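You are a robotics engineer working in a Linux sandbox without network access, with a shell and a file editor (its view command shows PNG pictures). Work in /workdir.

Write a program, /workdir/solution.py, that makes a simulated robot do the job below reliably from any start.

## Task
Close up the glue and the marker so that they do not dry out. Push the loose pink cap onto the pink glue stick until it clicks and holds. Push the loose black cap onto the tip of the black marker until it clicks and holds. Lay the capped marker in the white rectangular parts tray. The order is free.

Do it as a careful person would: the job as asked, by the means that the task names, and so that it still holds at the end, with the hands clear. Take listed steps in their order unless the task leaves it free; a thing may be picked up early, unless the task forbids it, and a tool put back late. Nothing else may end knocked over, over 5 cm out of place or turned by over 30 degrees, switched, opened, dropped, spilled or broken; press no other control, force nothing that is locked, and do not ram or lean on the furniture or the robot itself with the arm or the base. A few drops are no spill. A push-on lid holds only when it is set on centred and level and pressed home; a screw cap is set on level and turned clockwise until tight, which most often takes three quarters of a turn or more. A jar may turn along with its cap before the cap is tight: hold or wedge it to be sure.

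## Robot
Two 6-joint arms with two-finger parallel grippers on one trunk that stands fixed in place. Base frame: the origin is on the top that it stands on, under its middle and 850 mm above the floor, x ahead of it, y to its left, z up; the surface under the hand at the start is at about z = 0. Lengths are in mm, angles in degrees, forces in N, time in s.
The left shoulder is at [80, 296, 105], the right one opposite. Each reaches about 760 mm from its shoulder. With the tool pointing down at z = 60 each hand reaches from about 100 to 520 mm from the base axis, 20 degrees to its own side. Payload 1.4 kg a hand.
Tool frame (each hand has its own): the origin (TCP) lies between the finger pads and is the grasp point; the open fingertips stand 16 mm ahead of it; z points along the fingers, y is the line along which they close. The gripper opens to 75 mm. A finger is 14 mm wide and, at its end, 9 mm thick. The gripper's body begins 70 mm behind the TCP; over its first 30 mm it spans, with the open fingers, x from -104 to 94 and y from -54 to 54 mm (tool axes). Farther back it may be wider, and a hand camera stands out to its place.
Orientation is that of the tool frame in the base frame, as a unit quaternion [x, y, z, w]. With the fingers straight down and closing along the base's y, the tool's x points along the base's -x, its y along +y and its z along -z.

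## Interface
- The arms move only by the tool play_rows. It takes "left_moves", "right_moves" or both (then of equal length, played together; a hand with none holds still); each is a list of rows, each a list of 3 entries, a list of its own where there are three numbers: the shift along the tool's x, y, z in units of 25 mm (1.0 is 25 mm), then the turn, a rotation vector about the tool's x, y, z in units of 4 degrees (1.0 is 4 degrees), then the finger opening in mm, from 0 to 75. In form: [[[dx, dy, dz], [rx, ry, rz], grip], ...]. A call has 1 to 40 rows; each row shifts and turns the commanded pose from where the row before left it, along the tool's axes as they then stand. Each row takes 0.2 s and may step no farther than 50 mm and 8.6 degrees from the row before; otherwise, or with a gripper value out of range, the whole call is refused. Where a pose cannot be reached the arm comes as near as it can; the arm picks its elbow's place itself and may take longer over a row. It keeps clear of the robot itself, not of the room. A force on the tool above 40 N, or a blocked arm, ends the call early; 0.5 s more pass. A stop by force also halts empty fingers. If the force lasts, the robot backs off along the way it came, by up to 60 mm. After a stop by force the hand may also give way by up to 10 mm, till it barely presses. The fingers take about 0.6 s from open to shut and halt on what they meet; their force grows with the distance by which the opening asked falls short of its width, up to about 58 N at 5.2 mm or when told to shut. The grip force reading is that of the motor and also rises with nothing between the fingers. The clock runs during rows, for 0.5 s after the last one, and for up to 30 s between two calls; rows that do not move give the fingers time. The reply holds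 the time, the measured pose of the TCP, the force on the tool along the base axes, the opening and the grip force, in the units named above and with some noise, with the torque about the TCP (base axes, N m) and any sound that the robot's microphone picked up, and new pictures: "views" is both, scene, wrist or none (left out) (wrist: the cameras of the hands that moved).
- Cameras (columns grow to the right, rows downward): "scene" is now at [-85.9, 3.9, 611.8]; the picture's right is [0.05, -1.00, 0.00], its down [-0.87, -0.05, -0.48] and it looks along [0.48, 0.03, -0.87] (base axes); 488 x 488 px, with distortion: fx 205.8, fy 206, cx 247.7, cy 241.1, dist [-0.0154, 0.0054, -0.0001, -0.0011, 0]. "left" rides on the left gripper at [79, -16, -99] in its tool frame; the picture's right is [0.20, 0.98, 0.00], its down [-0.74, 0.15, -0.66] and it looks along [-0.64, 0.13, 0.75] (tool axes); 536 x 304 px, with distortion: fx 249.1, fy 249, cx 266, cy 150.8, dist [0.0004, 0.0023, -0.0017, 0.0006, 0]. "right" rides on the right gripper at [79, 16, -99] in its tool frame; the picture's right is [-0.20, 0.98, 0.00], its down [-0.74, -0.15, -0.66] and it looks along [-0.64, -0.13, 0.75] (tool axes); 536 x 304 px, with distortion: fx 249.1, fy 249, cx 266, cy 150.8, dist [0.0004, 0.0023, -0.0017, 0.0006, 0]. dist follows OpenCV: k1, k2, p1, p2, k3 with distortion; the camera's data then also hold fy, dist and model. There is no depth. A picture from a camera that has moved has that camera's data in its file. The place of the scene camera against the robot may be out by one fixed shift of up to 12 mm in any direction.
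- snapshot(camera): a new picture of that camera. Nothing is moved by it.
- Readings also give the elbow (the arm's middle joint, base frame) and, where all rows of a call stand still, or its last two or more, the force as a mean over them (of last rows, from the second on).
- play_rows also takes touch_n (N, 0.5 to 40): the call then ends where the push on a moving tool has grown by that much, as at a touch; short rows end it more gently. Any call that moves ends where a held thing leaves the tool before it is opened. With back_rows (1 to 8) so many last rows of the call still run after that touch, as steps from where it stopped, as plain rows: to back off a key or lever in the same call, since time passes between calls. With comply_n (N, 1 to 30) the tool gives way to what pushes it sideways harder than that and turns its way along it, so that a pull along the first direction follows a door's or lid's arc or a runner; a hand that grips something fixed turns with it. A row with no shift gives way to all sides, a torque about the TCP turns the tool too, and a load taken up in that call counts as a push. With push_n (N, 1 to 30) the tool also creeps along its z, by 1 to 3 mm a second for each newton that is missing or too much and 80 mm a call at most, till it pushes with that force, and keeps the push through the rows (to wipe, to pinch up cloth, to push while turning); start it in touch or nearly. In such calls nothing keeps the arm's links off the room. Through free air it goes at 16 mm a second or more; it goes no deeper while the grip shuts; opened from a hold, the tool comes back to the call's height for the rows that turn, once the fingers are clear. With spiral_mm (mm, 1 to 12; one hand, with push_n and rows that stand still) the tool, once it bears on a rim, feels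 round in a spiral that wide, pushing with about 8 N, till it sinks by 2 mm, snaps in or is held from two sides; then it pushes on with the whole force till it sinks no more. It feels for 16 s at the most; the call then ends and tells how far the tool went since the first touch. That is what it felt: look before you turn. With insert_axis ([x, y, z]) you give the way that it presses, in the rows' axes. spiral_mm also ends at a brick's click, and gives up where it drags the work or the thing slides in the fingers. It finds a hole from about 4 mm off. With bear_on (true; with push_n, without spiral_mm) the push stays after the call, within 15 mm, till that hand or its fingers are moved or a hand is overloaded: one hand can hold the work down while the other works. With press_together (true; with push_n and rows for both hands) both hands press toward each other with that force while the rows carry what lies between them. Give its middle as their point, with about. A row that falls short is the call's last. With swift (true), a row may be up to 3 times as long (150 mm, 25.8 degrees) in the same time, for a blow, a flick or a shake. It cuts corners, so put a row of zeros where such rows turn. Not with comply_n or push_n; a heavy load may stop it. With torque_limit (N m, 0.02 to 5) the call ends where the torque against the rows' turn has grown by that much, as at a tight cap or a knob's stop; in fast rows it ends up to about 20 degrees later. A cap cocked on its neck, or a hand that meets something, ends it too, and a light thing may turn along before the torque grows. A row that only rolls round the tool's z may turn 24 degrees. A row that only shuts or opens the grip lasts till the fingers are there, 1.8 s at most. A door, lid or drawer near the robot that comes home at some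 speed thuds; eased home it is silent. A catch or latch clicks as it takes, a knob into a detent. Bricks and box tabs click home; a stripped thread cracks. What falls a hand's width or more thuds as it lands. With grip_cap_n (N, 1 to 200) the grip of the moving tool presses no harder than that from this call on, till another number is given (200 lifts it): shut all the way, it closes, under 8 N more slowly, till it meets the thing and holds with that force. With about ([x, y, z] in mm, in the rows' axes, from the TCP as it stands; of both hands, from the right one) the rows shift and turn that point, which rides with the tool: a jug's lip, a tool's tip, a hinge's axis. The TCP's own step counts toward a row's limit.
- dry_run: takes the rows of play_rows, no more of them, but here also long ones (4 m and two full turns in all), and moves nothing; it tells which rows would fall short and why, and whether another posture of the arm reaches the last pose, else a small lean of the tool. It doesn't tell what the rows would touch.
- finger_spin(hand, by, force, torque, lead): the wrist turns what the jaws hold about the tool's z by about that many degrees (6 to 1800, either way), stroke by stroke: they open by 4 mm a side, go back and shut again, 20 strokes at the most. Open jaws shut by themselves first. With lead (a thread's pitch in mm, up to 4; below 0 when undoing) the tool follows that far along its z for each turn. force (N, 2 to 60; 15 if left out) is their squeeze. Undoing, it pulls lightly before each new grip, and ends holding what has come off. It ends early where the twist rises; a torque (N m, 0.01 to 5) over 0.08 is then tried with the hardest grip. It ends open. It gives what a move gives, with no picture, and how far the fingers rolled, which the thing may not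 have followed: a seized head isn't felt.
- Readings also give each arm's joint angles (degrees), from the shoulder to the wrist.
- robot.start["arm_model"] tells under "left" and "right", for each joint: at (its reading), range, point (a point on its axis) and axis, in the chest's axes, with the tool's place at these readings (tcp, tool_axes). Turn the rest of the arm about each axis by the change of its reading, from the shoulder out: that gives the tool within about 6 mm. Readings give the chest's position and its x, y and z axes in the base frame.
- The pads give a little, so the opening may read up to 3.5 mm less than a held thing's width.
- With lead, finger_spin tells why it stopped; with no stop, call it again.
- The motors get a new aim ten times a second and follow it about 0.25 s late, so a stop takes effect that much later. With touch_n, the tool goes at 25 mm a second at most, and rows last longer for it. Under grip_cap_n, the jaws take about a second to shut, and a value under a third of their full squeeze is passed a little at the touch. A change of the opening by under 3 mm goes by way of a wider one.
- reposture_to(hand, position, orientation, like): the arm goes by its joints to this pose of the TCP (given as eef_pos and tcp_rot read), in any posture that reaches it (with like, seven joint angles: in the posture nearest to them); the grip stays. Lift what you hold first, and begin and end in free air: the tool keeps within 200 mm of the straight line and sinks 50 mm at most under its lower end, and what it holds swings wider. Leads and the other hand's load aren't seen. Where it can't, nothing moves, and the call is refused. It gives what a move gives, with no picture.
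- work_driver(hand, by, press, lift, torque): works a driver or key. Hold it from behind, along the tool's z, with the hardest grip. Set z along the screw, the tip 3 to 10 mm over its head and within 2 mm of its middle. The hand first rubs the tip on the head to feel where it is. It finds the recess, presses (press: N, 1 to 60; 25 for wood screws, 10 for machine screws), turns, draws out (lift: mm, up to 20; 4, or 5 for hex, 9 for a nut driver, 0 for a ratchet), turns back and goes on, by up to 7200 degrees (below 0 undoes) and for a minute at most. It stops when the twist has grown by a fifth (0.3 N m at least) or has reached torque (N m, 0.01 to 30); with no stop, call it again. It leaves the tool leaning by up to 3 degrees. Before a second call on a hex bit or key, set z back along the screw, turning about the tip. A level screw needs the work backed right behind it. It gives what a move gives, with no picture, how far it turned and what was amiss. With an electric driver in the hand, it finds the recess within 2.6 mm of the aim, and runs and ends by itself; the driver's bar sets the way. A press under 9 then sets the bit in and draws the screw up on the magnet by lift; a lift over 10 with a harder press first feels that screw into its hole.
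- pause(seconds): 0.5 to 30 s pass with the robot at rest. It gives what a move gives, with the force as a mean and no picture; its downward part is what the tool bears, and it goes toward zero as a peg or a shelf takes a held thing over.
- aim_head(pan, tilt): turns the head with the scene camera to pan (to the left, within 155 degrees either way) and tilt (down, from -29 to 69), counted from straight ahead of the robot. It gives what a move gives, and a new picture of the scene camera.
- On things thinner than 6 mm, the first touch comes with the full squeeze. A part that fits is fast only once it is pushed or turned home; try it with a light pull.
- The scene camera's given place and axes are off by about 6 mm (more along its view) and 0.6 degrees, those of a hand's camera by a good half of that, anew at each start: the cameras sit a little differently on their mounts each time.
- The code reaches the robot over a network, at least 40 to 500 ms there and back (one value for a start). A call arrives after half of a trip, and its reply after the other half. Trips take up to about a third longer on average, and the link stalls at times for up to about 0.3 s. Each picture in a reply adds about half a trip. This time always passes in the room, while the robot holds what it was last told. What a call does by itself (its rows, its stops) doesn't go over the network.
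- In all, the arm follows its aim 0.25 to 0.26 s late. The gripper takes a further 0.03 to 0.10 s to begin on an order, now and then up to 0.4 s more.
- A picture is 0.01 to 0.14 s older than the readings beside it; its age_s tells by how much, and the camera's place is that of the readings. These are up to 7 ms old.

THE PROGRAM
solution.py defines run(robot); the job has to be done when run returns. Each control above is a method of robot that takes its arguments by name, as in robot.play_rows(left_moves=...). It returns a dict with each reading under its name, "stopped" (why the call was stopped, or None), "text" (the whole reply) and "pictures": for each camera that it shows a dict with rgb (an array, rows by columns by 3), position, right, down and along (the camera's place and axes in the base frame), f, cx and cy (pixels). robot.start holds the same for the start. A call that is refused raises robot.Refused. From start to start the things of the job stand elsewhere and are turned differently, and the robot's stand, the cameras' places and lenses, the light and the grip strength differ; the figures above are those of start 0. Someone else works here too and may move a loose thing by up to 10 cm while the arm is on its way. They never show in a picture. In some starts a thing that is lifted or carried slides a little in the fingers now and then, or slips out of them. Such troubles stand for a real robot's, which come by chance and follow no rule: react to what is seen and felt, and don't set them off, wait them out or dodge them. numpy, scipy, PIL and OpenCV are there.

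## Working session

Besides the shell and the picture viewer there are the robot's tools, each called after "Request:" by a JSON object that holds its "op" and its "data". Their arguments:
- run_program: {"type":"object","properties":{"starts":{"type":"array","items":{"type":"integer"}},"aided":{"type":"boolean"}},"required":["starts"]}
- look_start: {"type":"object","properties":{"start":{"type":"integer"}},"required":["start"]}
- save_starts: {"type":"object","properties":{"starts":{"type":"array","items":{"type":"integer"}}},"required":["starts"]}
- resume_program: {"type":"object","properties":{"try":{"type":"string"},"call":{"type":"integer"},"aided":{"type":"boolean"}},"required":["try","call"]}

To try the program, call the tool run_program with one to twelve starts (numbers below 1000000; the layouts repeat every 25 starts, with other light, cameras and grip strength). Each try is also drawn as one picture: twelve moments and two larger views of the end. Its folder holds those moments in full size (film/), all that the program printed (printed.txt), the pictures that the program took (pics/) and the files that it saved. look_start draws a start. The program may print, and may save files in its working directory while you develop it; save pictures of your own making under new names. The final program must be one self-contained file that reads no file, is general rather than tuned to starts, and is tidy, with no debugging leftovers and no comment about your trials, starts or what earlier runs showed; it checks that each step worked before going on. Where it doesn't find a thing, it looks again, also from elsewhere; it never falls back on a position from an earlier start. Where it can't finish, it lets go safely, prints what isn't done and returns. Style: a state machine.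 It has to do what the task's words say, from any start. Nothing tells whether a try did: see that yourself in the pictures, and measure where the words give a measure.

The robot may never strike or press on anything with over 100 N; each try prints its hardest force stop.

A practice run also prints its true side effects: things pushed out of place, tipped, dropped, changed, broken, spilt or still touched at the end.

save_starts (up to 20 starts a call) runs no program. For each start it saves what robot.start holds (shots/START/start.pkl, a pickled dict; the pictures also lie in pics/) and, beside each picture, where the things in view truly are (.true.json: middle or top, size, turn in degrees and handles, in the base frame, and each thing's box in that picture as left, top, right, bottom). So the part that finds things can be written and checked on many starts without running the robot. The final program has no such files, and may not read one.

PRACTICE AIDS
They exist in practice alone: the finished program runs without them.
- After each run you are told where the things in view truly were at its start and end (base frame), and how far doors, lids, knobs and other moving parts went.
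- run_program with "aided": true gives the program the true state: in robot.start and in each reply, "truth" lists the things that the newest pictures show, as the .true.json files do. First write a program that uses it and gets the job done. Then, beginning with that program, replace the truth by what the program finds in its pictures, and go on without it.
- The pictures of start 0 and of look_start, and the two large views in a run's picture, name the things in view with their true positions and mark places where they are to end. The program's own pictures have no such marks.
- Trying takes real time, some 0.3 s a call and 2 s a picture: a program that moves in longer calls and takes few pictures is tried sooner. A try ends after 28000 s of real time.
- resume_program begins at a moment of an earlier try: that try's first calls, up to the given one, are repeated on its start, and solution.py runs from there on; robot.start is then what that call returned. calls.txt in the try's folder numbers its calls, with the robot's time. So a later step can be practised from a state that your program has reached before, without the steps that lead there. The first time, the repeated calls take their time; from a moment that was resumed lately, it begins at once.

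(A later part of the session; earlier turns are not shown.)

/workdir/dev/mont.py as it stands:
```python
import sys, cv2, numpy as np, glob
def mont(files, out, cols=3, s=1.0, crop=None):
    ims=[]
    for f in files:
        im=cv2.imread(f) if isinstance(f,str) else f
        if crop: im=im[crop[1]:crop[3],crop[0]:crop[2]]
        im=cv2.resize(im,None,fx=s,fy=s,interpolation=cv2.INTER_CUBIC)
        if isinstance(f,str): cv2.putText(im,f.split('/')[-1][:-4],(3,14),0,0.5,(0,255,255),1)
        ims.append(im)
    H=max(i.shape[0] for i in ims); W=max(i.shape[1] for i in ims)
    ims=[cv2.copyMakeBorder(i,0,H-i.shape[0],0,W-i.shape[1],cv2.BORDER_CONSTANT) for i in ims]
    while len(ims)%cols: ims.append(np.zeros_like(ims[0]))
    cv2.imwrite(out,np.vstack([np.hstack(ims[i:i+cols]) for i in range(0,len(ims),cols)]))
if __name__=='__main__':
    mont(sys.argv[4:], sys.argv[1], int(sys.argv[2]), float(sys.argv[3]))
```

```bash
cd /workdir && cat src/70_skills.py src/80_job.py; cat dev/dbg.py
```

```text
# ---------------------------------------------------------------- skills

PARK = {hand: frame(attitude(10 * SIDE[hand], 35), (220, 330 * SIDE[hand], 190)) for hand in HANDS}
OVER_BARE_TABLE = {hand: frame(attitude(-55 * SIDE[hand], 8), (276, 221 * SIDE[hand], 160))
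                   for hand in HANDS}


class Skills:
    """What the hands can do with the things. Each skill checks itself and raises Setback."""

    def __init__(self, robot):
        self.rig = Rig(robot)
        self.things = {}
        self.planner = Planner(self.rig, self.things)
        self.ways_out = {}  # for a hand at work, the pose to which it can back off
        self.misses = []  # things that a hand's camera did not find where they were expected

    # -- seeing

    def calibrate(self):
        """Find each hand camera's place on its tool from pictures of its fingers."""
        rig = self.rig
        rig.play({hand: line(rig.command[hand], OVER_BARE_TABLE[hand]) for hand in HANDS})
        wide = {hand: rig.view(hand) for hand in HANDS}
        rig.grip.update(dict.fromkeys(HANDS, 25.0))
        rig.play({hand: [rig.command[hand]] for hand in HANDS})
        for hand in HANDS:
            rig.mounts[hand], support = calibrate_mount([wide[hand], rig.view(hand)])
            print("mount", hand, round(support, 2))
        rig.grip.update(dict.fromkeys(HANDS, 75.0))
        rig.play({hand: line(rig.command[hand], PARK[hand]) for hand in HANDS})

    def sight(self, camera):
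        view = self.rig.view(camera)
        hidden = np.zeros(view.rgb.shape[:2], bool)
        for hand in HANDS:
            spine, points = self.planner.arm(hand, self.rig.tool(hand))
            hidden |= view.covered(spine, LINK + 15) | view.covered(points, 14)
        return Sight(view, hidden, [chain.base for chain in self.rig.chains.values()])

    def find(self, sight, shapes):
        """Give each shape its likeliest place in a picture. Returns the shapes not found."""
        candidates = []
        for shape in shapes:
            for merit, thing in sight.find(shape):
                doubts = sum(miss.shape is shape and miss.upright == thing.upright
                             and norm(miss.middle - thing.middle) < 30 for miss in self.misses)
                usual = thing.upright != (shape in (MARKER, CLOSED_MARKER))
                if merit > 0.15:
                    candidates.append((merit + 0.15 * usual - 0.12 * doubts, thing))
        for shape in shapes:
            self.things.pop(shape, None)
        for merit, thing in sorted(candidates, key=lambda entry: -entry[0]):
            taken = [other.distance(thing.surface()).min() < -1 or other.distance(thing.middle) < 8
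                     for other in self.things.values()
                     if not other.hand and TRAY not in (other.shape, thing.shape)]
            if merit > 0.3 and thing.shape not in self.things and not any(taken):
                self.things[thing.shape] = thing
                print("  found", thing.shape.name, round(merit, 2), thing.middle.round(), thing.axis.round(2))
        return [shape for shape in shapes if shape not in self.things]

    def measure(self, hands, shapes, doubt):
        """Fit things to new pictures of these hands' cameras. Returns them in the base frame."""
        things = [self.things[shape] for shape in shapes]
        others = [thing for thing in self.things.values() if not thing.hand and thing not in things]
        fit = Fit([self.rig.view(hand) for hand in hands], things, doubt, self.rig.errors, others)
        for i, thing in enumerate(things):
            if not any(fit.support[hand, i] > 0.45 and fit.count[hand, i] >= 10 for hand in hands):
                self.misses.append(thing)
                raise Setback(f"the {thing.shape.name} is not where it was expected")
        self.rig.errors.update(fit.errors)
        self.things.update(zip(shapes, fit.things))
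        return fit.placed

    # -- moving

    def check_load(self, hand):
        load = self.planner.load(hand)
        if load and abs(self.rig.opening(hand) - 2 * load.shape.radius) > 5:
            del self.things[load.shape]
            raise Setback(f"the {load.shape.name} is not in the {hand} hand")

    def travel(self, hand, goal):
        if np.allclose(self.rig.command[hand], goal):
            return
        route = self.planner.route(hand, goal)
        if route is None:
            raise Setback(f"the {hand} hand has no free way")
        self.rig.errors[hand] = np.zeros(6)
        self.rig.move(hand, *route)
        self.check_load(hand)

    def back_off(self, hand):
        if hand in self.ways_out:
            self.rig.move(hand, *self.ways_out.pop(hand), step=20)

    def park(self, hand):
        self.back_off(hand)
        self.travel(hand, PARK[hand])

    def approach(self, hand, pose, shapes):
        """Bring the tool by sight to a pose that was planned for the first of these things."""
        rig, shape = self.rig, shapes[0]
        relative = inverse(self.things[shape].pose) @ pose
        self.park(OTHER[hand])
        self.travel(hand, pose @ LOOK)
        self.measure([hand], shapes, 30)
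        self.ways_out[hand] = [rig.command[hand]]
        rig.steer(hand, self.things[shape].pose @ relative @ NEAR, within=2, step=25)
        self.measure([hand], shapes, 7)
        self.ways_out[hand].insert(0, rig.command[hand])
        rig.steer(hand, self.things[shape].pose @ relative)
        return relative

    def pick(self, shape, hand, pose):
        rig = self.rig
        rig.grip[hand] = 2 * shape.radius + SLACK
        relative = self.approach(hand, pose, [shape])
        for _ in range(3):
            thing, = self.measure([hand], [shape], 4)
            if norm((thing.pose @ relative - rig.true_tool(hand))[:3, 3]) < 2.5:
                break
            rig.steer(hand, thing.pose @ relative)
        held = Thing(shape, inverse(rig.true_tool(hand)) @ thing.pose)
        rig.set_grip(hand, 0)
        pose = axis_frame(unit(across(held.axis, Y)), across(held.point(0), Y), -Z)
        self.things[shape] = Thing(shape, pose, hand)
        self.check_load(hand)
        self.back_off(hand)
        self.check_load(hand)
        self.measure([hand], [shape], 6)

    def let_go(self, hand, slack=SLACK):
        """Open the fingers on a load that rests on something, and back off."""
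        load = self.planner.load(hand)
        self.things[load.shape] = Thing(load.shape, self.rig.true_tool(hand) @ load.pose)
        self.rig.set_grip(hand, 2 * load.shape.radius + slack)
        self.back_off(hand)

    def lay_in_tray(self, hand, pose):
        self.approach(hand, pose, [TRAY, CLOSED_MARKER])
        self.let_go(hand, SLACK / 2)
        marker = self.things[CLOSED_MARKER]
        middle = marker.middle * (1, 1, 0) + (Tray.FLOOR + marker.shape.radius) * Z
        self.things[CLOSED_MARKER] = lying(CLOSED_MARKER, middle, bearing(marker.axis))
        self.rig.set_grip(hand, 75)
        self.measure([hand], [CLOSED_MARKER, TRAY], 15)

    def set_down(self, hand, pose):
        """Lower the load to the table at a tool pose, and let go."""
        self.park(OTHER[hand])
        self.travel(hand, pose @ NEAR)
        self.ways_out[hand] = [pose @ NEAR, pose @ LOOK]
        self.rig.steer(hand, pose)
        self.let_go(hand)

    # -- capping

    def _cap_pose(self, closure, height):
        """The tool pose at which the cap is in line with its body, its mouth at this height."""
        cap, body = (self.placed(shape) for shape in closure[:2])
        tool = self.rig.true_tool(self.things[closure.cap].hand)
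        return shifted(swung(tool, turn_between(cap.axis, body.axis), cap.point(0)),
                       body.point(height) - cap.point(0))

    def placed(self, shape):
        thing = self.things[shape]
        return Thing(shape, self.rig.true_tool(thing.hand) @ thing.pose) if thing.hand else thing

    def _gauge(self, closure, doubt=4):
        """Measure the cap's mouth: its height along the body, its offset and its tilt."""
        for hand in HANDS:
            self.check_load(hand)
        cap, body = self.measure(HANDS, closure[:2], doubt)
        mouth = carry(inverse(body.pose), cap.point(0))
        print("  mouth", mouth.round(1), angle_between(cap.axis, body.axis).round(1))
        return mouth[2], norm(mouth[:2]), angle_between(cap.axis, body.axis)

    def meet(self, closure, poses):
        hand = self.things[closure.cap].hand
        if not self.things[closure.body].hand:
            self.rig.grip[OTHER[hand]] = 75.0
        self.park(hand)
        self.travel(OTHER[hand], poses[OTHER[hand]])
        self.travel(hand, poses[hand])
        self._gauge(closure, 25)

    def slide_on(self, closure):
        """Bring the cap in line with its body and slide it on, as far as it goes freely."""
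        hand, tip = self.things[closure.cap].hand, closure.body.length
        self.ways_out[hand] = [self.rig.aimed(hand, self._cap_pose(closure, tip + STAND_OFF))]
        for aim, play in ((tip + 14, 3.0), (tip + 4, 0.9), (closure.seat + 17, closure.play),
                          (closure.seat + 4, 3.0)):
            for _ in range(4):
                self.rig.steer(hand, self._cap_pose(closure, aim), within=0.7, step=6)
                height, off, tilt = self._gauge(closure)
                if abs(height - aim) < 4 and off < play and tilt < 3 + play:
                    break
            if abs(height - aim) > 5 or off > 2 * play:
                raise Setback(f"the {closure.cap.name} does not line up")

    def _ease(self, goals, rows=5):
        self.rig.play({hand: [between(self.rig.command[hand], goal, (i + 1) / rows)
                              for i in range(rows)] for hand, goal in goals.items()})

    def press_home(self, closure):
        """Press ever harder till the cap clicks, then try it with a light pull."""
        rig, cap, body = self.rig, self.things[closure.cap], self.things[closure.body]
        seated = {cap.hand: rig.aimed(cap.hand, self._cap_pose(closure, closure.seat))}
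        pushes = {cap.hand: (cap.point(0), -cap.axis)}
        if body.hand:
            seated[body.hand] = rig.command[body.hand]
            pushes[body.hand] = (body.point(closure.seat), body.axis)
        for force in (5, 9, 13, 18, 24):
            self._ease({hand: rig.chains[hand].braced(seated[hand], point, force * way)
                        for hand, (point, way) in pushes.items()})
            clicked = rig.heard_click()
            print("  press", force, clicked, [(rig.tool(h)[:3, 3] - seated[h][:3, 3]).round(1) for h in seated], [rig.reply[h + "_wrist_force"] for h in seated])
            if clicked:
                break
        self._ease(seated)
        self._gauge(closure)
        if not clicked:
            raise Setback(f"the {closure.cap.name} did not click")

    def hand_over(self, closure):
        """Leave the capped thing where it stands or in one hand, and back off with the other."""
        cap, body = self.things.pop(closure.cap), self.things.pop(closure.body)
        closed, giver = Thing(closure.closed, body.pose, body.hand), cap.hand
        if body.hand and closure is GLUE_CLOSURE:
            closed, giver = Thing(closure.closed, cap.pose @ offset(-closure.seat * Z), cap.hand), body.hand
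        self.things[closure.closed] = closed
        self.ways_out[giver] = [self.rig.command[giver] @ BACK]
        self.rig.set_grip(giver, 2 * closure.body.radius + SLACK)
        self.park(giver)


# ---------------------------------------------------------------- the job

State = enum.Enum("State", "PREPARE SURVEY CHOOSE PICK SET_DOWN MEET SLIDE_ON PRESS HAND_OVER LAY "
                           "RECOVER GIVE_UP DONE")
MOST_SETBACKS, MOST_STEPS = 4, 60


class Job:
    """The state machine. Each state is the method of its name, which returns the next state."""

    def __init__(self, robot):
        self.skills = Skills(robot)
        self.things, self.planner = self.skills.things, self.skills.planner
        self.unclosed = [MARKER_CLOSURE, GLUE_CLOSURE]
        self.inspected = False  # whether nothing was handled since the last survey
        self.shape = self.hand = self.pose = self.taker = None  # what the next state works on

    def run(self):
        state, setbacks = State.PREPARE, 0
        for _ in range(MOST_STEPS):
            print(state.name)
            try:
                state = getattr(self, state.name.lower())()
            except (Setback, self.skills.rig.robot.Refused) as why:
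                print(f"{state.name}: {why}")
                setbacks += 1
                state = State.RECOVER if setbacks < MOST_SETBACKS else State.GIVE_UP
            if state in (State.DONE, State.GIVE_UP):
                break
        print("end", state)

    def prepare(self):
        self.skills.calibrate()
        return State.SURVEY

    def survey(self):
        shapes = [TRAY]
        for closure in (MARKER_CLOSURE, GLUE_CLOSURE):
            shapes += closure[:2] if closure in self.unclosed else [closure.closed]
        shapes = [s for s in shapes if s not in self.things or not self.things[s].hand]
        sight = self.skills.sight("scene")
        missing = self.skills.find(sight, shapes)
        self.planner.clutter.update(sight, [t for t in self.things.values() if not t.hand])
        if missing:
            raise Setback("cannot find the " + " or the ".join(shape.name for shape in missing))
        self.inspected = True
        return State.CHOOSE

    def _marker_in_tray(self):
        marker = self.things.get(CLOSED_MARKER)
        if not marker or marker.hand:
            return False
        return Tray.spare(Thing(marker.shape, inverse(self.things[TRAY].pose) @ marker.pose)) > -12

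    def choose(self):
        marker, glue = self.things.get(CLOSED_MARKER), self.things.get(CLOSED_GLUE)
        if glue and glue.hand:
            self.hand, self.taker = glue.hand, None
            return State.SET_DOWN
        if marker and marker.hand:
            return State.LAY
        if marker and not self._marker_in_tray():
            return self._fetch([marker])
        if self.unclosed:
            parts = [self.things[self.unclosed[0].body], self.things[self.unclosed[0].cap]]
            parts = [t for t in parts if not t.hand and not (t.shape is GLUE and t.upright)]
            return self._fetch(parts) if parts else State.MEET
        return State.DONE if self.inspected else State.RECOVER

    def _fetch(self, things):
        """Share the things out among the free hands. One that is awkward is first set elsewhere."""
        free = [hand for hand in HANDS if not self.planner.load(hand)]
        if things[0].shape is GLUE_CAP:
            free.reverse()
        options = []
        for hands in itertools.permutations(free, len(things)):
            options.append([(self.planner.grasp(thing, hand), thing, hand)
                            for thing, hand in zip(things, hands)])
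            print("  plan", [(round(float(p.margin), 2), t.shape.name, h) for p, t, h in options[-1]])
            if min(plan.margin for plan, _, _ in options[-1]) > ENOUGH:
                plan, thing, self.hand = options[-1][0]
                self.shape, self.pose, self.taker = thing.shape, plan.pose, None
                return State.PICK
        _, thing, self.taker = min(options[0], key=lambda entry: entry[0].margin)
        plan, self.hand = max(((self.planner.grasp(thing, hand, (-180, 180)), hand)
                               for hand in free), key=lambda entry: entry[0].margin)
        if plan.margin > ENOUGH:
            self.shape, self.pose = thing.shape, plan.pose
            return State.PICK
        if len(free) == 1:
            self.hand = self.taker = OTHER[free[0]]
            return State.SET_DOWN
        raise Setback(f"no hand can grasp the {thing.shape.name}")

    def pick(self):
        self.inspected = False
        self.skills.pick(self.shape, self.hand, self.pose)
        return State.SET_DOWN if self.taker else State.CHOOSE

    def set_down(self):
        load = self.planner.load(self.hand)
        plan = self.planner.setting(self.hand, load.axis[2] < -0.66, self.taker)
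        if plan.margin < ENOUGH:
            raise Setback(f"there is no place for the {load.shape.name}")
        self.skills.set_down(self.hand, plan.pose)
        return State.RECOVER

    def meet(self):
        self.inspected = False
        plan = self.planner.meeting(self.unclosed[0])
        print("  plan", round(plan.margin, 2), [p[:3, 3].round() for p in plan.pose.values()])
        if plan.margin < ENOUGH:
            raise Setback(f"there is no room to put on the {self.unclosed[0].cap.name}")
        self.skills.meet(self.unclosed[0], plan.pose)
        return State.SLIDE_ON

    def slide_on(self):
        self.skills.slide_on(self.unclosed[0])
        return State.PRESS

    def press(self):
        self.skills.press_home(self.unclosed[0])
        return State.HAND_OVER

    def hand_over(self):
        self.skills.hand_over(self.unclosed.pop(0))
        return State.CHOOSE

    def lay(self):
        self.inspected = False
        self.hand = self.things[CLOSED_MARKER].hand
        plan = self.planner.laying(self.hand)
        print("  plan", round(plan.margin, 2), plan.pose[:3, 3].round())
        if plan.margin < ENOUGH:
            self.taker = "left"
            return State.SET_DOWN
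        self.skills.lay_in_tray(self.hand, plan.pose)
        return State.CHOOSE

    def recover(self):
        for hand in sorted(HANDS, key=lambda hand: hand not in self.skills.ways_out):
            self.skills.check_load(hand)
            if not self.planner.load(hand):
                self.skills.rig.grip[hand] = max(self.skills.rig.grip[hand], 40)
            self.skills.park(hand)
        return State.SURVEY


def run(robot):
    Job(robot).run()

import pickle, time
np.set_printoptions(precision=2, suppress=True, linewidth=200)
def drawfit(F, v, s=2, size=(200, 170), gamma=0.8, label=''):
    view = F.views[v]; allp = []
    for (vv, t), (points, edges, normals, w) in F.found.items():
        if vv != v or not len(points): continue
        px = view.project(carry(F.placed[t].pose, points), F._eye(F.tools, v))
        good = (np.abs(((px-edges)*normals).sum(1)) < .8) & (w > .2)
        allp += list(zip(px, good))
    P = np.array([a[0] for a in allp]) if allp else np.array([[268, 152.]])
    c = ((P.min(0)+P.max(0))/2).clip(0, view.size)
    wh = np.array(size).astype(int)
    o = np.round(c-wh/2).astype(int)
    im = cv2.copyMakeBorder((255*(view.rgb[..., ::-1]/255)**gamma).astype(np.uint8), 300, 300, 300, 300, 0)[o[1]+300:o[1]+300+wh[1], o[0]+300:o[0]+300+wh[0]]
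    im = cv2.resize(im, None, fx=s, fy=s, interpolation=cv2.INTER_CUBIC)
    for p, g in allp:
        cv2.circle(im, tuple(int(round(a)) for a in (p-o+.5)*s-.5), 1, (0, 255, 0) if g else (255, 0, 0), -1)
    cv2.putText(im, label, (3, 14), 0, 0.5, (0, 255, 255), 1)
    return im
def truth(r, name):
    for th in r.get('truth', []):
        if th['name'] == name: return th
FITS = []
_fit_init = Fit.__init__
def _logged(self, views, things, doubt, errors, *a, **k):
    t0 = time.time()
    errors0 = {h: e.copy() for h, e in errors.items()}
    _fit_init(self, views, things, doubt, errors, *a, **k)
    n = len(FITS); FITS.append(0)
    print('  fit', n, [t.shape.name for t in things], doubt, ' '.join('%s%d:%.2f/%d' % (h[0], t, s, self.count[h, t]) for (h, t), s in self.support.items()),
          ' '.join('%s%s' % (h[0], e.round(1)) for h, e in self.errors.items()), '%.1fs' % (time.time()-t0))
    for v in range(len(views)):
        cv2.imwrite('fit%03d%s.png' % (n, views[v].hand[0]), drawfit(self, v, label='%d %s' % (n, views[v].hand)))
    pickle.dump(dict(views=[dict(rgb=v.rgb.astype(np.uint8), f=v.focus[0], fy=v.focus[1], cx=v.centre[0], cy=v.centre[1], dist=v.dist, position=v.pose[:3, 3], right=v.pose[:3, 0], down=v.pose[:3, 1], along=v.pose[:3, 2], hand=v.hand, tool=v.tool, mount=v.mount, opening=v.opening) for v in views],
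                     things=[(t.shape.name, t.pose, t.hand) for t in things], doubt=doubt, errors=errors0, out=[(t.shape.name, t.pose, t.hand) for t in self.things], out_errors=self.errors,
                     others=[(t.shape.name, t.pose, t.hand) for t in self.others]), open('fit%03d.pkl' % n, 'wb'))
Fit.__init__ = _logged
LOG = []
_play = Rig.play
def _play_logged(self, paths, *a, **k):
    try: _play(self, paths, *a, **k)
    finally:
        r = {key: v for key, v in self.reply.items() if key != 'pictures'}
        LOG.append((r, {h: p.copy() for h, p in self.command.items()}, list(paths)))
        pickle.dump(LOG, open('log.pkl', 'wb'))
        extra = [l for l in r['text'].split('\n') if not l.startswith(('left', 'right', 'chest', 'head', 'time_s', 'stops so far', 'stopped in'))]
        if extra or r['stopped']: print('  !', r['time_s'], r['stopped'], extra)
Rig.play = _play_logged
import builtins
_lines = []
def print(*a):
    _lines.append(' '.join(str(x) for x in a)); open('trace.txt', 'a').write(_lines[-1] + '\n')
_run = run
def run(robot):
    try: _run(robot)
    finally:
        builtins.print(' | '.join(l[:110] for l in _lines if (not l.startswith(' ') and not l.isupper()) or l.startswith('  !'))[-1200:])
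```

```bash
cd /workdir && sed -n 30,70p src/60_plan.py; git status 2>/dev/null | head -3; ls runs | tail -8; cat runs/016_start2/trace.txt | cut -c1-220; cat dev/ed.py dev/rf.py
```

```text
        floor = VOXELS[:, :, 0]
        self.marked[sight.at_base(floor)] = False
        for thing in things:
            self.marked[thing.shape.distance(carry(inverse(thing.pose), floor)) < 28] = False

    def points(self):
        return VOXELS[np.logical_and.accumulate(self.marked, axis=2)]


class Space:
    """The room that one hand has. points ride on its tool; those marked low may near the table."""

    def __init__(self, chain, points, low, obstacles):
        self.chain, self.points, self.low, self.tree = chain, points, low, cKDTree(obstacles)

    def clearance(self, angles):
        """The least gap (mm) between the arm and anything else, for each set of joint angles."""
        points = carry(self.chain.pose(angles), self.points)
        balls = self.chain.balls(angles)[:, 4:]
        to_base = np.maximum(norm((points - self.chain.base)[..., :2]) - 55, points[..., 2] - 160)
        return np.min([self.tree.query(points, distance_upper_bound=50)[0].min(1),
                       (self.tree.query(balls[..., :3], distance_upper_bound=110)[0]
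                        - balls[..., 3]).min(1),
                       points[:, ~self.low, 2].min(1), to_base.min(1)], axis=0)

    def margin(self, *stages):
        """The least margin over some stages, each a stack of poses; at zero there is no room."""
        solved = [self.chain.solve(poses) for poses in stages]
        margin = np.min([room for _, room in solved], axis=0) / AMPLE_ANGLE
        for angles, _ in solved:
            if (open_ := margin > 0).any():
                margin[open_] = np.minimum(margin[open_], self.clearance(angles[open_]) / AMPLE_GAP)
        return np.minimum(margin, 1.0)


010_start3
011_start20
012_start20
015_start20
016_start0
016_start2
016_start20
016_start5
PREPARE
mount left 0.91
mount right 0.95
SURVEY
  found black cap 0.86 [324. 195.  18.] [0. 0. 1.]
  found tray 0.74 [495. 195.   6.] [0. 0. 1.]
  found glue stick 0.68 [291.  42.  44.] [0. 0. 1.]
  found marker 0.67 [291. 130.   8.] [0.03 1.   0.  ]
  found pink cap 0.56 [ 280. -142.   18.] [0. 0. 1.]
CHOOSE
  plan [(0.96, 'marker', 'left'), (1.0, 'black cap', 'right')]
PICK
  fit 0 ['marker'] 30 l0:0.84/151 l[ 0.5  5.7  4.8  0.3 -0.   0. ] 2.1s
  fit 1 ['marker'] 7 l0:0.90/162 l[-1.1  2.6 -1.4 -1.   0.1 -0.1] 0.5s
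  fit 2 ['marker'] 4 l0:0.80/144 l[-0.2  1.9 -1.9 -1.3  0.  -0. ] 0.4s
  fit 3 ['marker'] 6 l0:0.85/82 l[ 0.  0. -0. -0. -0.  0.] 0.3s
CHOOSE
  plan [(1.0, 'black cap', 'right')]
PICK
  fit 4 ['black cap'] 30 r0:1.00/44 r[  3.7 -12.7  -8.6  -5.8  -1.2  -1. ] 0.3s
  fit 5 ['black cap'] 7 r0:0.95/57 r[  8.4 -10.8 -13.4  -4.6  -2.   -0.5] 0.1s
  fit 6 ['black cap'] 4 r0:0.93/56 r[  9.6  -7.5 -14.1  -5.3  -1.5  -0.2] 0.1s
  fit 7 ['black cap'] 4 r0:1.00/60 r[  7.3  -5.4 -15.6  -5.1  -1.6  -0.3] 0.2s
  fit 8 ['black cap'] 6 r0:1.00/31 r[0. 0. 0. 0. 0. 0.] 0.2s
CHOOSE
MEET
  plan 0.42 [array([326., -90.,  87.]), array([233., -84., 120.])]
  ! 100.3 stopped in row 37 (right hand): the held thing left the tool; the commanded pose is now the measured one ['heard: thud']
MEET: a move ended early (stopped in row 37 (right hand): the held thing left the tool; the commanded pose is now the measured one)
RECOVER
RECOVER: the black cap is not in the right hand
RECOVER
SURVEY
  found black cap 0.89 [268. -46.  18.] [0. 0. 1.]
  found tray 0.74 [495. 195.   6.] [0. 0. 1.]
  found glue stick 0.71 [291.  42.  44.] [0. 0. 1.]
  found pink cap 0.55 [ 280. -140.   18.] [0. 0. 1.]
CHOOSE
  plan [(1.0, 'black cap', 'right')]
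PICK
  fit 9 ['black cap'] 30 r0:0.75/45 r[ 9.5 -9.  -0.  -6.6  0.7 -0.7] 0.3s
  fit 10 ['black cap'] 7 r0:0.75/45 r[  6.6 -11.1  -6.3  -6.4   2.2  -0.3] 0.2s
  fit 11 ['black cap'] 4 r0:0.73/44 r[ 4.7 -9.6 -7.2 -6.1  2.6 -0.1] 0.1s
  fit 12 ['black cap'] 6 r0:0.64/28 r[ 0. -0.  0. -0. -0. -0.] 0.1s
CHOOSE
MEET
  plan 0.39 [array([210.,  53.,  91.]), array([136.,  41., 156.])]
  fit 13 ['black cap', 'marker'] 25 l1:0.80/79 r0:0.98/40 l0:1.00/27 r1:0.68/44 l[-8.6  6.3  2.7  3.   0.4 -0.5] r[ 8.6 -6.3 -2.7 -3.7 -0.6 -0.2] 2.1s
  mouth [  5.4 -20.4 137.6] 4.9
SLIDE_ON
  fit 14 ['black cap', 'marker'] 4 l1:0.79/75 r0:0.98/40 l0:1.00/31 r1:0.63/40 l[-9.2  7.1  3.1  1.5  0.4  1.2] r[ 9.2 -7.1 -3.1 -2.  -0.5 -1.8] 0.8s
  mouth [  1.2  -0.4 130.8] 1.4
  fit 15 ['black cap', 'marker'] 4 l1:0.81/69 r0:0.95/39 l0:0.92/33 r1:0.60/33 l[-8.9  7.   3.2  1.3  0.4  1. ] r[ 8.9 -7.  -3.2 -1.7 -0.4 -1.5] 0.6s
  mouth [ -0.9   0.5 120.6] 0.6
  fit 16 ['black cap', 'marker'] 4 l1:0.81/68 r0:0.93/38 l0:0.89/32 r1:0.73/40 l[-8.9  7.   2.9  1.3  0.4  1.1] r[ 8.9 -7.  -2.9 -1.7 -0.5 -1.7] 0.6s
  mouth [  0.1   0.3 121.1] 0.5
  fit 17 ['black cap', 'marker'] 4 l1:0.73/47 r0:0.95/39 l0:0.85/33 r1:0.71/22 l[-8.5  7.2  3.2  1.5  0.4  0.9] r[ 8.5 -7.2 -3.2 -1.8 -0.4 -1.4] 0.9s
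  mouth [ -1.6   0.  109.1] 0.4
  fit 18 ['black cap', 'marker'] 4 l1:0.77/49 r0:0.95/39 l0:0.87/33 r1:0.61/19 l[-8.7  7.3  3.4  1.2  0.1  0.9] r[ 8.7 -7.3 -3.4 -1.6 -0.  -1.4] 0.6s
  mouth [ -1.4  -1.4 108.4] 0.3
  fit 19 ['black cap', 'marker'] 4 l1:0.79/49 r0:0.95/39 l0:0.85/33 r1:0.69/22 l[-9.   7.4  3.1  1.1  0.   1.1] r[ 9.  -7.4 -3.1 -1.5 -0.1 -1.6] 0.7s
  mouth [  0.9   0.  110.3] 0.5
  fit 20 ['black cap', 'marker'] 4 l1:0.75/48 r0:0.95/39 l0:0.85/33 r1:0.69/22 l[-9.3  7.5  3.2  1.1 -0.   0.9] r[ 9.3 -7.5 -3.2 -1.5 -0.  -1.4] 1.0s
  mouth [ -0.2  -0.4 109.9] 0.4
  fit 21 ['black cap', 'marker'] 4 l1:0.84/54 r0:0.95/39 l0:0.85/34 r1:0.73/22 l[-7.7  7.6  2.6  1.4  0.1  0.4] r[ 7.7 -7.6 -2.6 -1.8 -0.1 -0.9] 0.8s
  mouth [ -2.2   0.9 107.6] 1.9
  fit 22 ['black cap', 'marker'] 4 l1:0.83/55 r0:0.94/34 l0:0.82/28 r1:0.71/22 l[-6.8  7.5  2.6  1.2  0.1  0.3] r[ 6.8 -7.5 -2.6 -1.5 -0.  -0.8] 0.5s
  mouth [ -2.9   2.1 107.6] 2.2
  fit 23 ['black cap', 'marker'] 4 l1:0.79/50 r0:0.94/33 l0:0.83/29 r1:0.77/23 l[-6.3  7.2  2.9  2.1 -0.1 -0.4] r[ 6.3 -7.2 -2.9 -2.3  0.3 -0.1] 0.6s
  mouth [ -2.3   2.8 107.5] 4.5
  fit 24 ['black cap', 'marker'] 4 l1:0.64/43 r0:0.94/33 l0:0.84/31 r1:0.80/24 l[-5.8  6.5  3.   2.6 -0.5 -1.1] r[ 5.8 -6.5 -3.  -2.8  0.7  0.7] 0.7s
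  mouth [ -2.4   3.2 106.7] 4.7
SLIDE_ON: the black cap does not line up
RECOVER
SURVEY
  found tray 0.75 [495. 195.   6.] [0. 0. 1.]
  found glue stick 0.74 [291.  42.  44.] [0. 0. 1.]
  found pink cap 0.56 [ 280. -140.   18.] [0. 0. 1.]
CHOOSE
MEET
  plan 0.57 [array([316., -69.,  86.]), array([219., -74., 112.])]
  fit 25 ['black cap', 'marker'] 25 l1:0.68/74 r0:0.97/38 l0:1.00/24 r1:0.69/43 l[-7.3  5.5  1.1  2.7  0.  -0.2] r[ 7.3 -5.5 -1.1 -2.8 -0.  -0.4] 2.5s
  mouth [ -6.8 -11.1 135.8] 9.0
SLIDE_ON
  fit 26 ['black cap', 'marker'] 4 l1:0.69/69 r0:0.95/40 l0:0.93/28 r1:0.68/43 l[-7.9  5.  -0.1  0.8  0.8  1.2] r[ 7.9 -5.   0.1 -0.9 -1.1 -1.7] 1.1s
  mouth [  4.4  -1.4 130.4] 0.1
  fit 27 ['black cap', 'marker'] 4 l1:0.67/71 r0:0.98/42 l0:1.00/28 r1:0.76/50 l[-8.1  5.3 -0.2  0.7  0.8  1.4] r[ 8.1 -5.3  0.2 -0.8 -1.  -2. ] 0.8s
  mouth [  0.3  -1.  131.8] 0.4
  fit 28 ['black cap', 'marker'] 4 l1:0.71/65 r0:0.95/41 l0:0.85/28 r1:0.70/42 l[-7.6  5.2  0.3  0.8  0.9  1.2] r[ 7.6 -5.2 -0.3 -0.8 -1.  -1.6] 0.9s
  mouth [ -1.1   0.7 120.6] 0.8
  fit 29 ['black cap', 'marker'] 4 l1:0.72/63 r0:0.95/40 l0:0.85/28 r1:0.77/43 l[-8.1  5.4  0.1  0.5  0.8  1.3] r[ 8.1 -5.4 -0.1 -0.6 -0.9 -1.7] 0.8s
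  mouth [  0.3  -0.7 120.1] 0.2
  fit 30 ['black cap', 'marker'] 4 l1:0.66/45 r0:0.93/42 l0:0.83/35 r1:0.78/38 l[-8.2  5.2  1.9  1.3  1.   0.9] r[ 8.2 -5.1 -1.9 -1.4 -0.8 -1.2] 0.5s
  mouth [ -0.5   0.9 111. ] 1.9
  fit 31 ['black cap', 'marker'] 4 l1:0.68/43 r0:0.95/42 l0:0.83/35 r1:0.71/37 l[-8.4  5.4  1.4  0.6  0.9  1.4] r[ 8.4 -5.3 -1.4 -0.6 -0.8 -1.7] 0.6s
  mouth [  0.2  -0.2 109.5] 0.4
  fit 32 ['black cap', 'marker'] 4 l1:0.78/49 r0:0.95/39 l0:0.88/35 r1:0.81/39 l[-6.6  5.3  1.8  1.5  0.5  0.5] r[ 6.6 -5.3 -1.8 -1.5 -0.3 -0.8] 0.6s
  mouth [ -1.9   2.  107.1] 1.7
  fit 33 ['black cap', 'marker'] 4 l1:0.82/54 r0:0.90/35 l0:0.82/32 r1:0.83/38 l[-5.8  5.3  2.   2.   0.3  0.2] r[ 5.8 -5.3 -2.  -2.  -0.1 -0.6] 0.9s
  mouth [ -2.5   2.2 107.1] 2.5
  fit 34 ['black cap', 'marker'] 4 l1:0.89/58 r0:0.90/35 l0:0.79/30 r1:0.67/31 l[-5.   5.2  2.8  2.3  0.2  0.3] r[ 5.  -5.2 -2.8 -2.4  0.1 -0.7] 0.9s
  mouth [ -2.6   2.2 107.2] 2.5
SLIDE_ON: a move ended early (out of reach)
end State.GIVE_UP
def sub(f,a,b,n=1):
    f='/workdir/'+f; s=open(f).read(); assert s.count(a)>=1,(f,a); assert n==0 or s.count(a)==n,(f,a,s.count(a)); open(f,'w').write(s.replace(a,b))
def cut(f,a,b,new):
    f='/workdir/'+f; s=open(f).read(); i=s.index(a); j=s.index(b,i) if b else len(s); open(f,'w').write(s[:i]+new+s[j:])
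# refit: python rf.py RUN n n n [d=doubt]  -> /tmp/a.png
from tools import *
run=glob.glob(f'/workdir/runs/{sys.argv[1]}*')[0]; k={}; ims=[]
for a in sys.argv[2:]:
    if a.startswith('d='): k['doubt']=float(a[2:]); continue
    d=loadfit(f'{run}/fit{int(a):03d}.pkl'); F=refit(d,**k)
    o=' '.join('%s%d:%.2f/%d'%(h[0],t,s,F.count[h,t]) for (h,t),s in F.support.items())+' '+' '.join('%s%s'%(h[0],e.round(1)) for h,e in F.errors.items())
    if len(F.views)==2: c,b=F.placed[:2]; o+=f' mouth {carry(inverse(b.pose),c.point(0)).round(1)} {angle_between(c.axis,b.axis):.1f}'
    print(a,o)
    for v in range(len(F.views)):
        im=drawfit(F,v,2,(230,200)); cv2.putText(im,f'{a} {F.views[v].hand}',(3,14),0,.5,(0,255,255)); ims.append(im)
while len(ims)%3 and len(ims)>3: ims.append(0*ims[0])
cv2.imwrite('/tmp/a.png',np.vstack([np.hstack(ims[i:i+3]) for i in range(0,len(ims),3)]))
```

```bash
cd /workdir && rm src/60_plan.py && git init -q . 2>/dev/null; printf 'runs\nshots\nstart0\n*.pyc\n' > .gitignore; git add -A >/dev/null 2>&1; git commit -qm base 2>&1 | tail -1; cat dev/tools.py; cd dev && OMP_NUM_THREADS=1 python rf.py 016_start2 9 11 12 16 20 23; cd ..; ls runs/016_start2 | head -30; grep -v '^ ' runs/016_start2/printed.txt | tail -5
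```

```text
bash: line 86: git: command not found
import sys, glob, pickle, json, time
sys.path.insert(0, '/workdir/dev')
from mont import mont
src = ''.join(open(f).read() for f in sorted(glob.glob('/workdir/src/*.py')))
exec(compile(src, 'sol', 'exec'))
np.set_printoptions(precision=2, suppress=True, linewidth=170)
def tool_of(r, h): return frame(Rotation.from_quat(r[h+'_tcp_rot']).as_matrix(), r[h+'_eef_pos'])
def mkview(r, h, mount=None): return View(r['pictures'][h], h, tool_of(r, h), mount, r[h+'_opening'])
def truth(r, name):
    for th in r.get('truth', []):
        if th['name'] == name: return th
def drawfit(F, v, s=3, size=None, gamma=0.8):
    view = F.views[v]; allp = []
    for (vv, t), (points, edges, normals, w) in F.found.items():
        if vv != v or not len(points): continue
        px = view.project(carry(F.placed[t].pose, points), F._eye(F.tools, v))
        good = (np.abs(((px-edges)*normals).sum(1)) < .8) & (w > .2)
        allp += list(zip(px, good))
    P = np.array([a[0] for a in allp]) if allp else np.array([[268, 152.]])
    c = (P.min(0)+P.max(0))/2
    wh = np.array(size if size else np.ptp(P, axis=0)+30).astype(int)
    o = np.round(c-wh/2).astype(int)
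    im = cv2.copyMakeBorder((255*(view.rgb[..., ::-1]/255)**gamma).astype(np.uint8), 300, 300, 300, 300, 0)[o[1]+300:o[1]+300+wh[1], o[0]+300:o[0]+300+wh[0]]
    im = cv2.resize(im, None, fx=s, fy=s, interpolation=cv2.INTER_CUBIC)
    for p, g in allp:
        cv2.circle(im, tuple(int(round(a)) for a in (p-o+.5)*s-.5), 1, (0, 255, 0) if g else (255, 0, 0), -1)
    return im
SHAPES={s.name:s for s in (GLUE,GLUE_CAP,MARKER,MARKER_CAP,CLOSED_GLUE,CLOSED_MARKER,TRAY)}
def loadfit(f):
    d=pickle.load(open(f,'rb'))
    mk=lambda l:[Thing(SHAPES[n],p,h) for n,p,h in l]
    d['views']=[View(v,v['hand'],v['tool'],v['mount'],v['opening']) for v in d['views']]
    for k in ('things','out','others'): d[k]=mk(d[k])
    return d
def refit(d,**k): return Fit(d['views'],d['things'],k.get('doubt',d['doubt']),d['errors'],d['others'])
def zoom(view,centre,size,s=6,lo=None,hi=None):
    im=cv2.getRectSubPix(view.rgb,tuple(size),tuple(map(float,centre)))[...,::-1]
    lo=np.percentile(im,2) if lo is None else lo; hi=np.percentile(im,99.8) if hi is None else hi
    return cv2.resize(((im-lo)/(hi-lo)*255).clip(0,255).astype(np.uint8),None,fx=s,fy=s,interpolation=cv2.INTER_CUBIC)
9 r0:0.75/45 r[ 9.5 -9.  -0.  -6.6  0.7 -0.7]
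11 r0:0.73/44 r[ 4.7 -9.6 -7.2 -6.1  2.6 -0.1]
12 r0:0.64/28 r[ 0. -0.  0. -0. -0. -0.]
16 l1:0.81/68 r0:0.93/38 l0:0.89/32 r1:0.73/40 l[-8.9  7.   2.9  1.3  0.4  1.1] r[ 8.9 -7.  -2.9 -1.7 -0.5 -1.7] mouth [  0.1   0.3 121.1] 0.5
20 l1:0.75/48 r0:0.95/39 l0:0.85/33 r1:0.69/22 l[-9.3  7.5  3.2  1.1 -0.   0.9] r[ 9.3 -7.5 -3.2 -1.5 -0.  -1.4] mouth [ -0.2  -0.4 109.9] 0.4
23 l1:0.79/50 r0:0.94/33 l0:0.83/29 r1:0.77/23 l[-6.3  7.2  2.9  2.1 -0.1 -0.4] r[ 6.3 -7.2 -2.9 -2.3  0.3 -0.1] mouth [ -2.3   2.8 107.5] 4.5
calls.txt
film
film.png
fit000.pkl
fit000l.png
fit001.pkl
fit001l.png
fit002.pkl
fit002l.png
fit003.pkl
fit003l.png
fit004.pkl
fit004r.png
fit005.pkl
fit005r.png
fit006.pkl
fit006r.png
fit007.pkl
fit007r.png
fit008.pkl
fit008r.png
fit009.pkl
fit009r.png
fit010.pkl
fit010r.png
fit011.pkl
fit011r.png
fit012.pkl
fit012r.png
fit013.pkl
mount left 0.91 | mount right 0.95 |   ! 100.3 stopped in row 37 (right hand): the held thing left the tool; the commanded pose is now the measured | MEET: a move ended early (stopped in row 37 (right hand): the held thing left the tool; the commanded pose is  | RECOVER: the black cap is not in the right hand | SLIDE_ON: the black cap does not line up | SLIDE_ON: a move ended early (out of reach) | end State.GIVE_UP
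```

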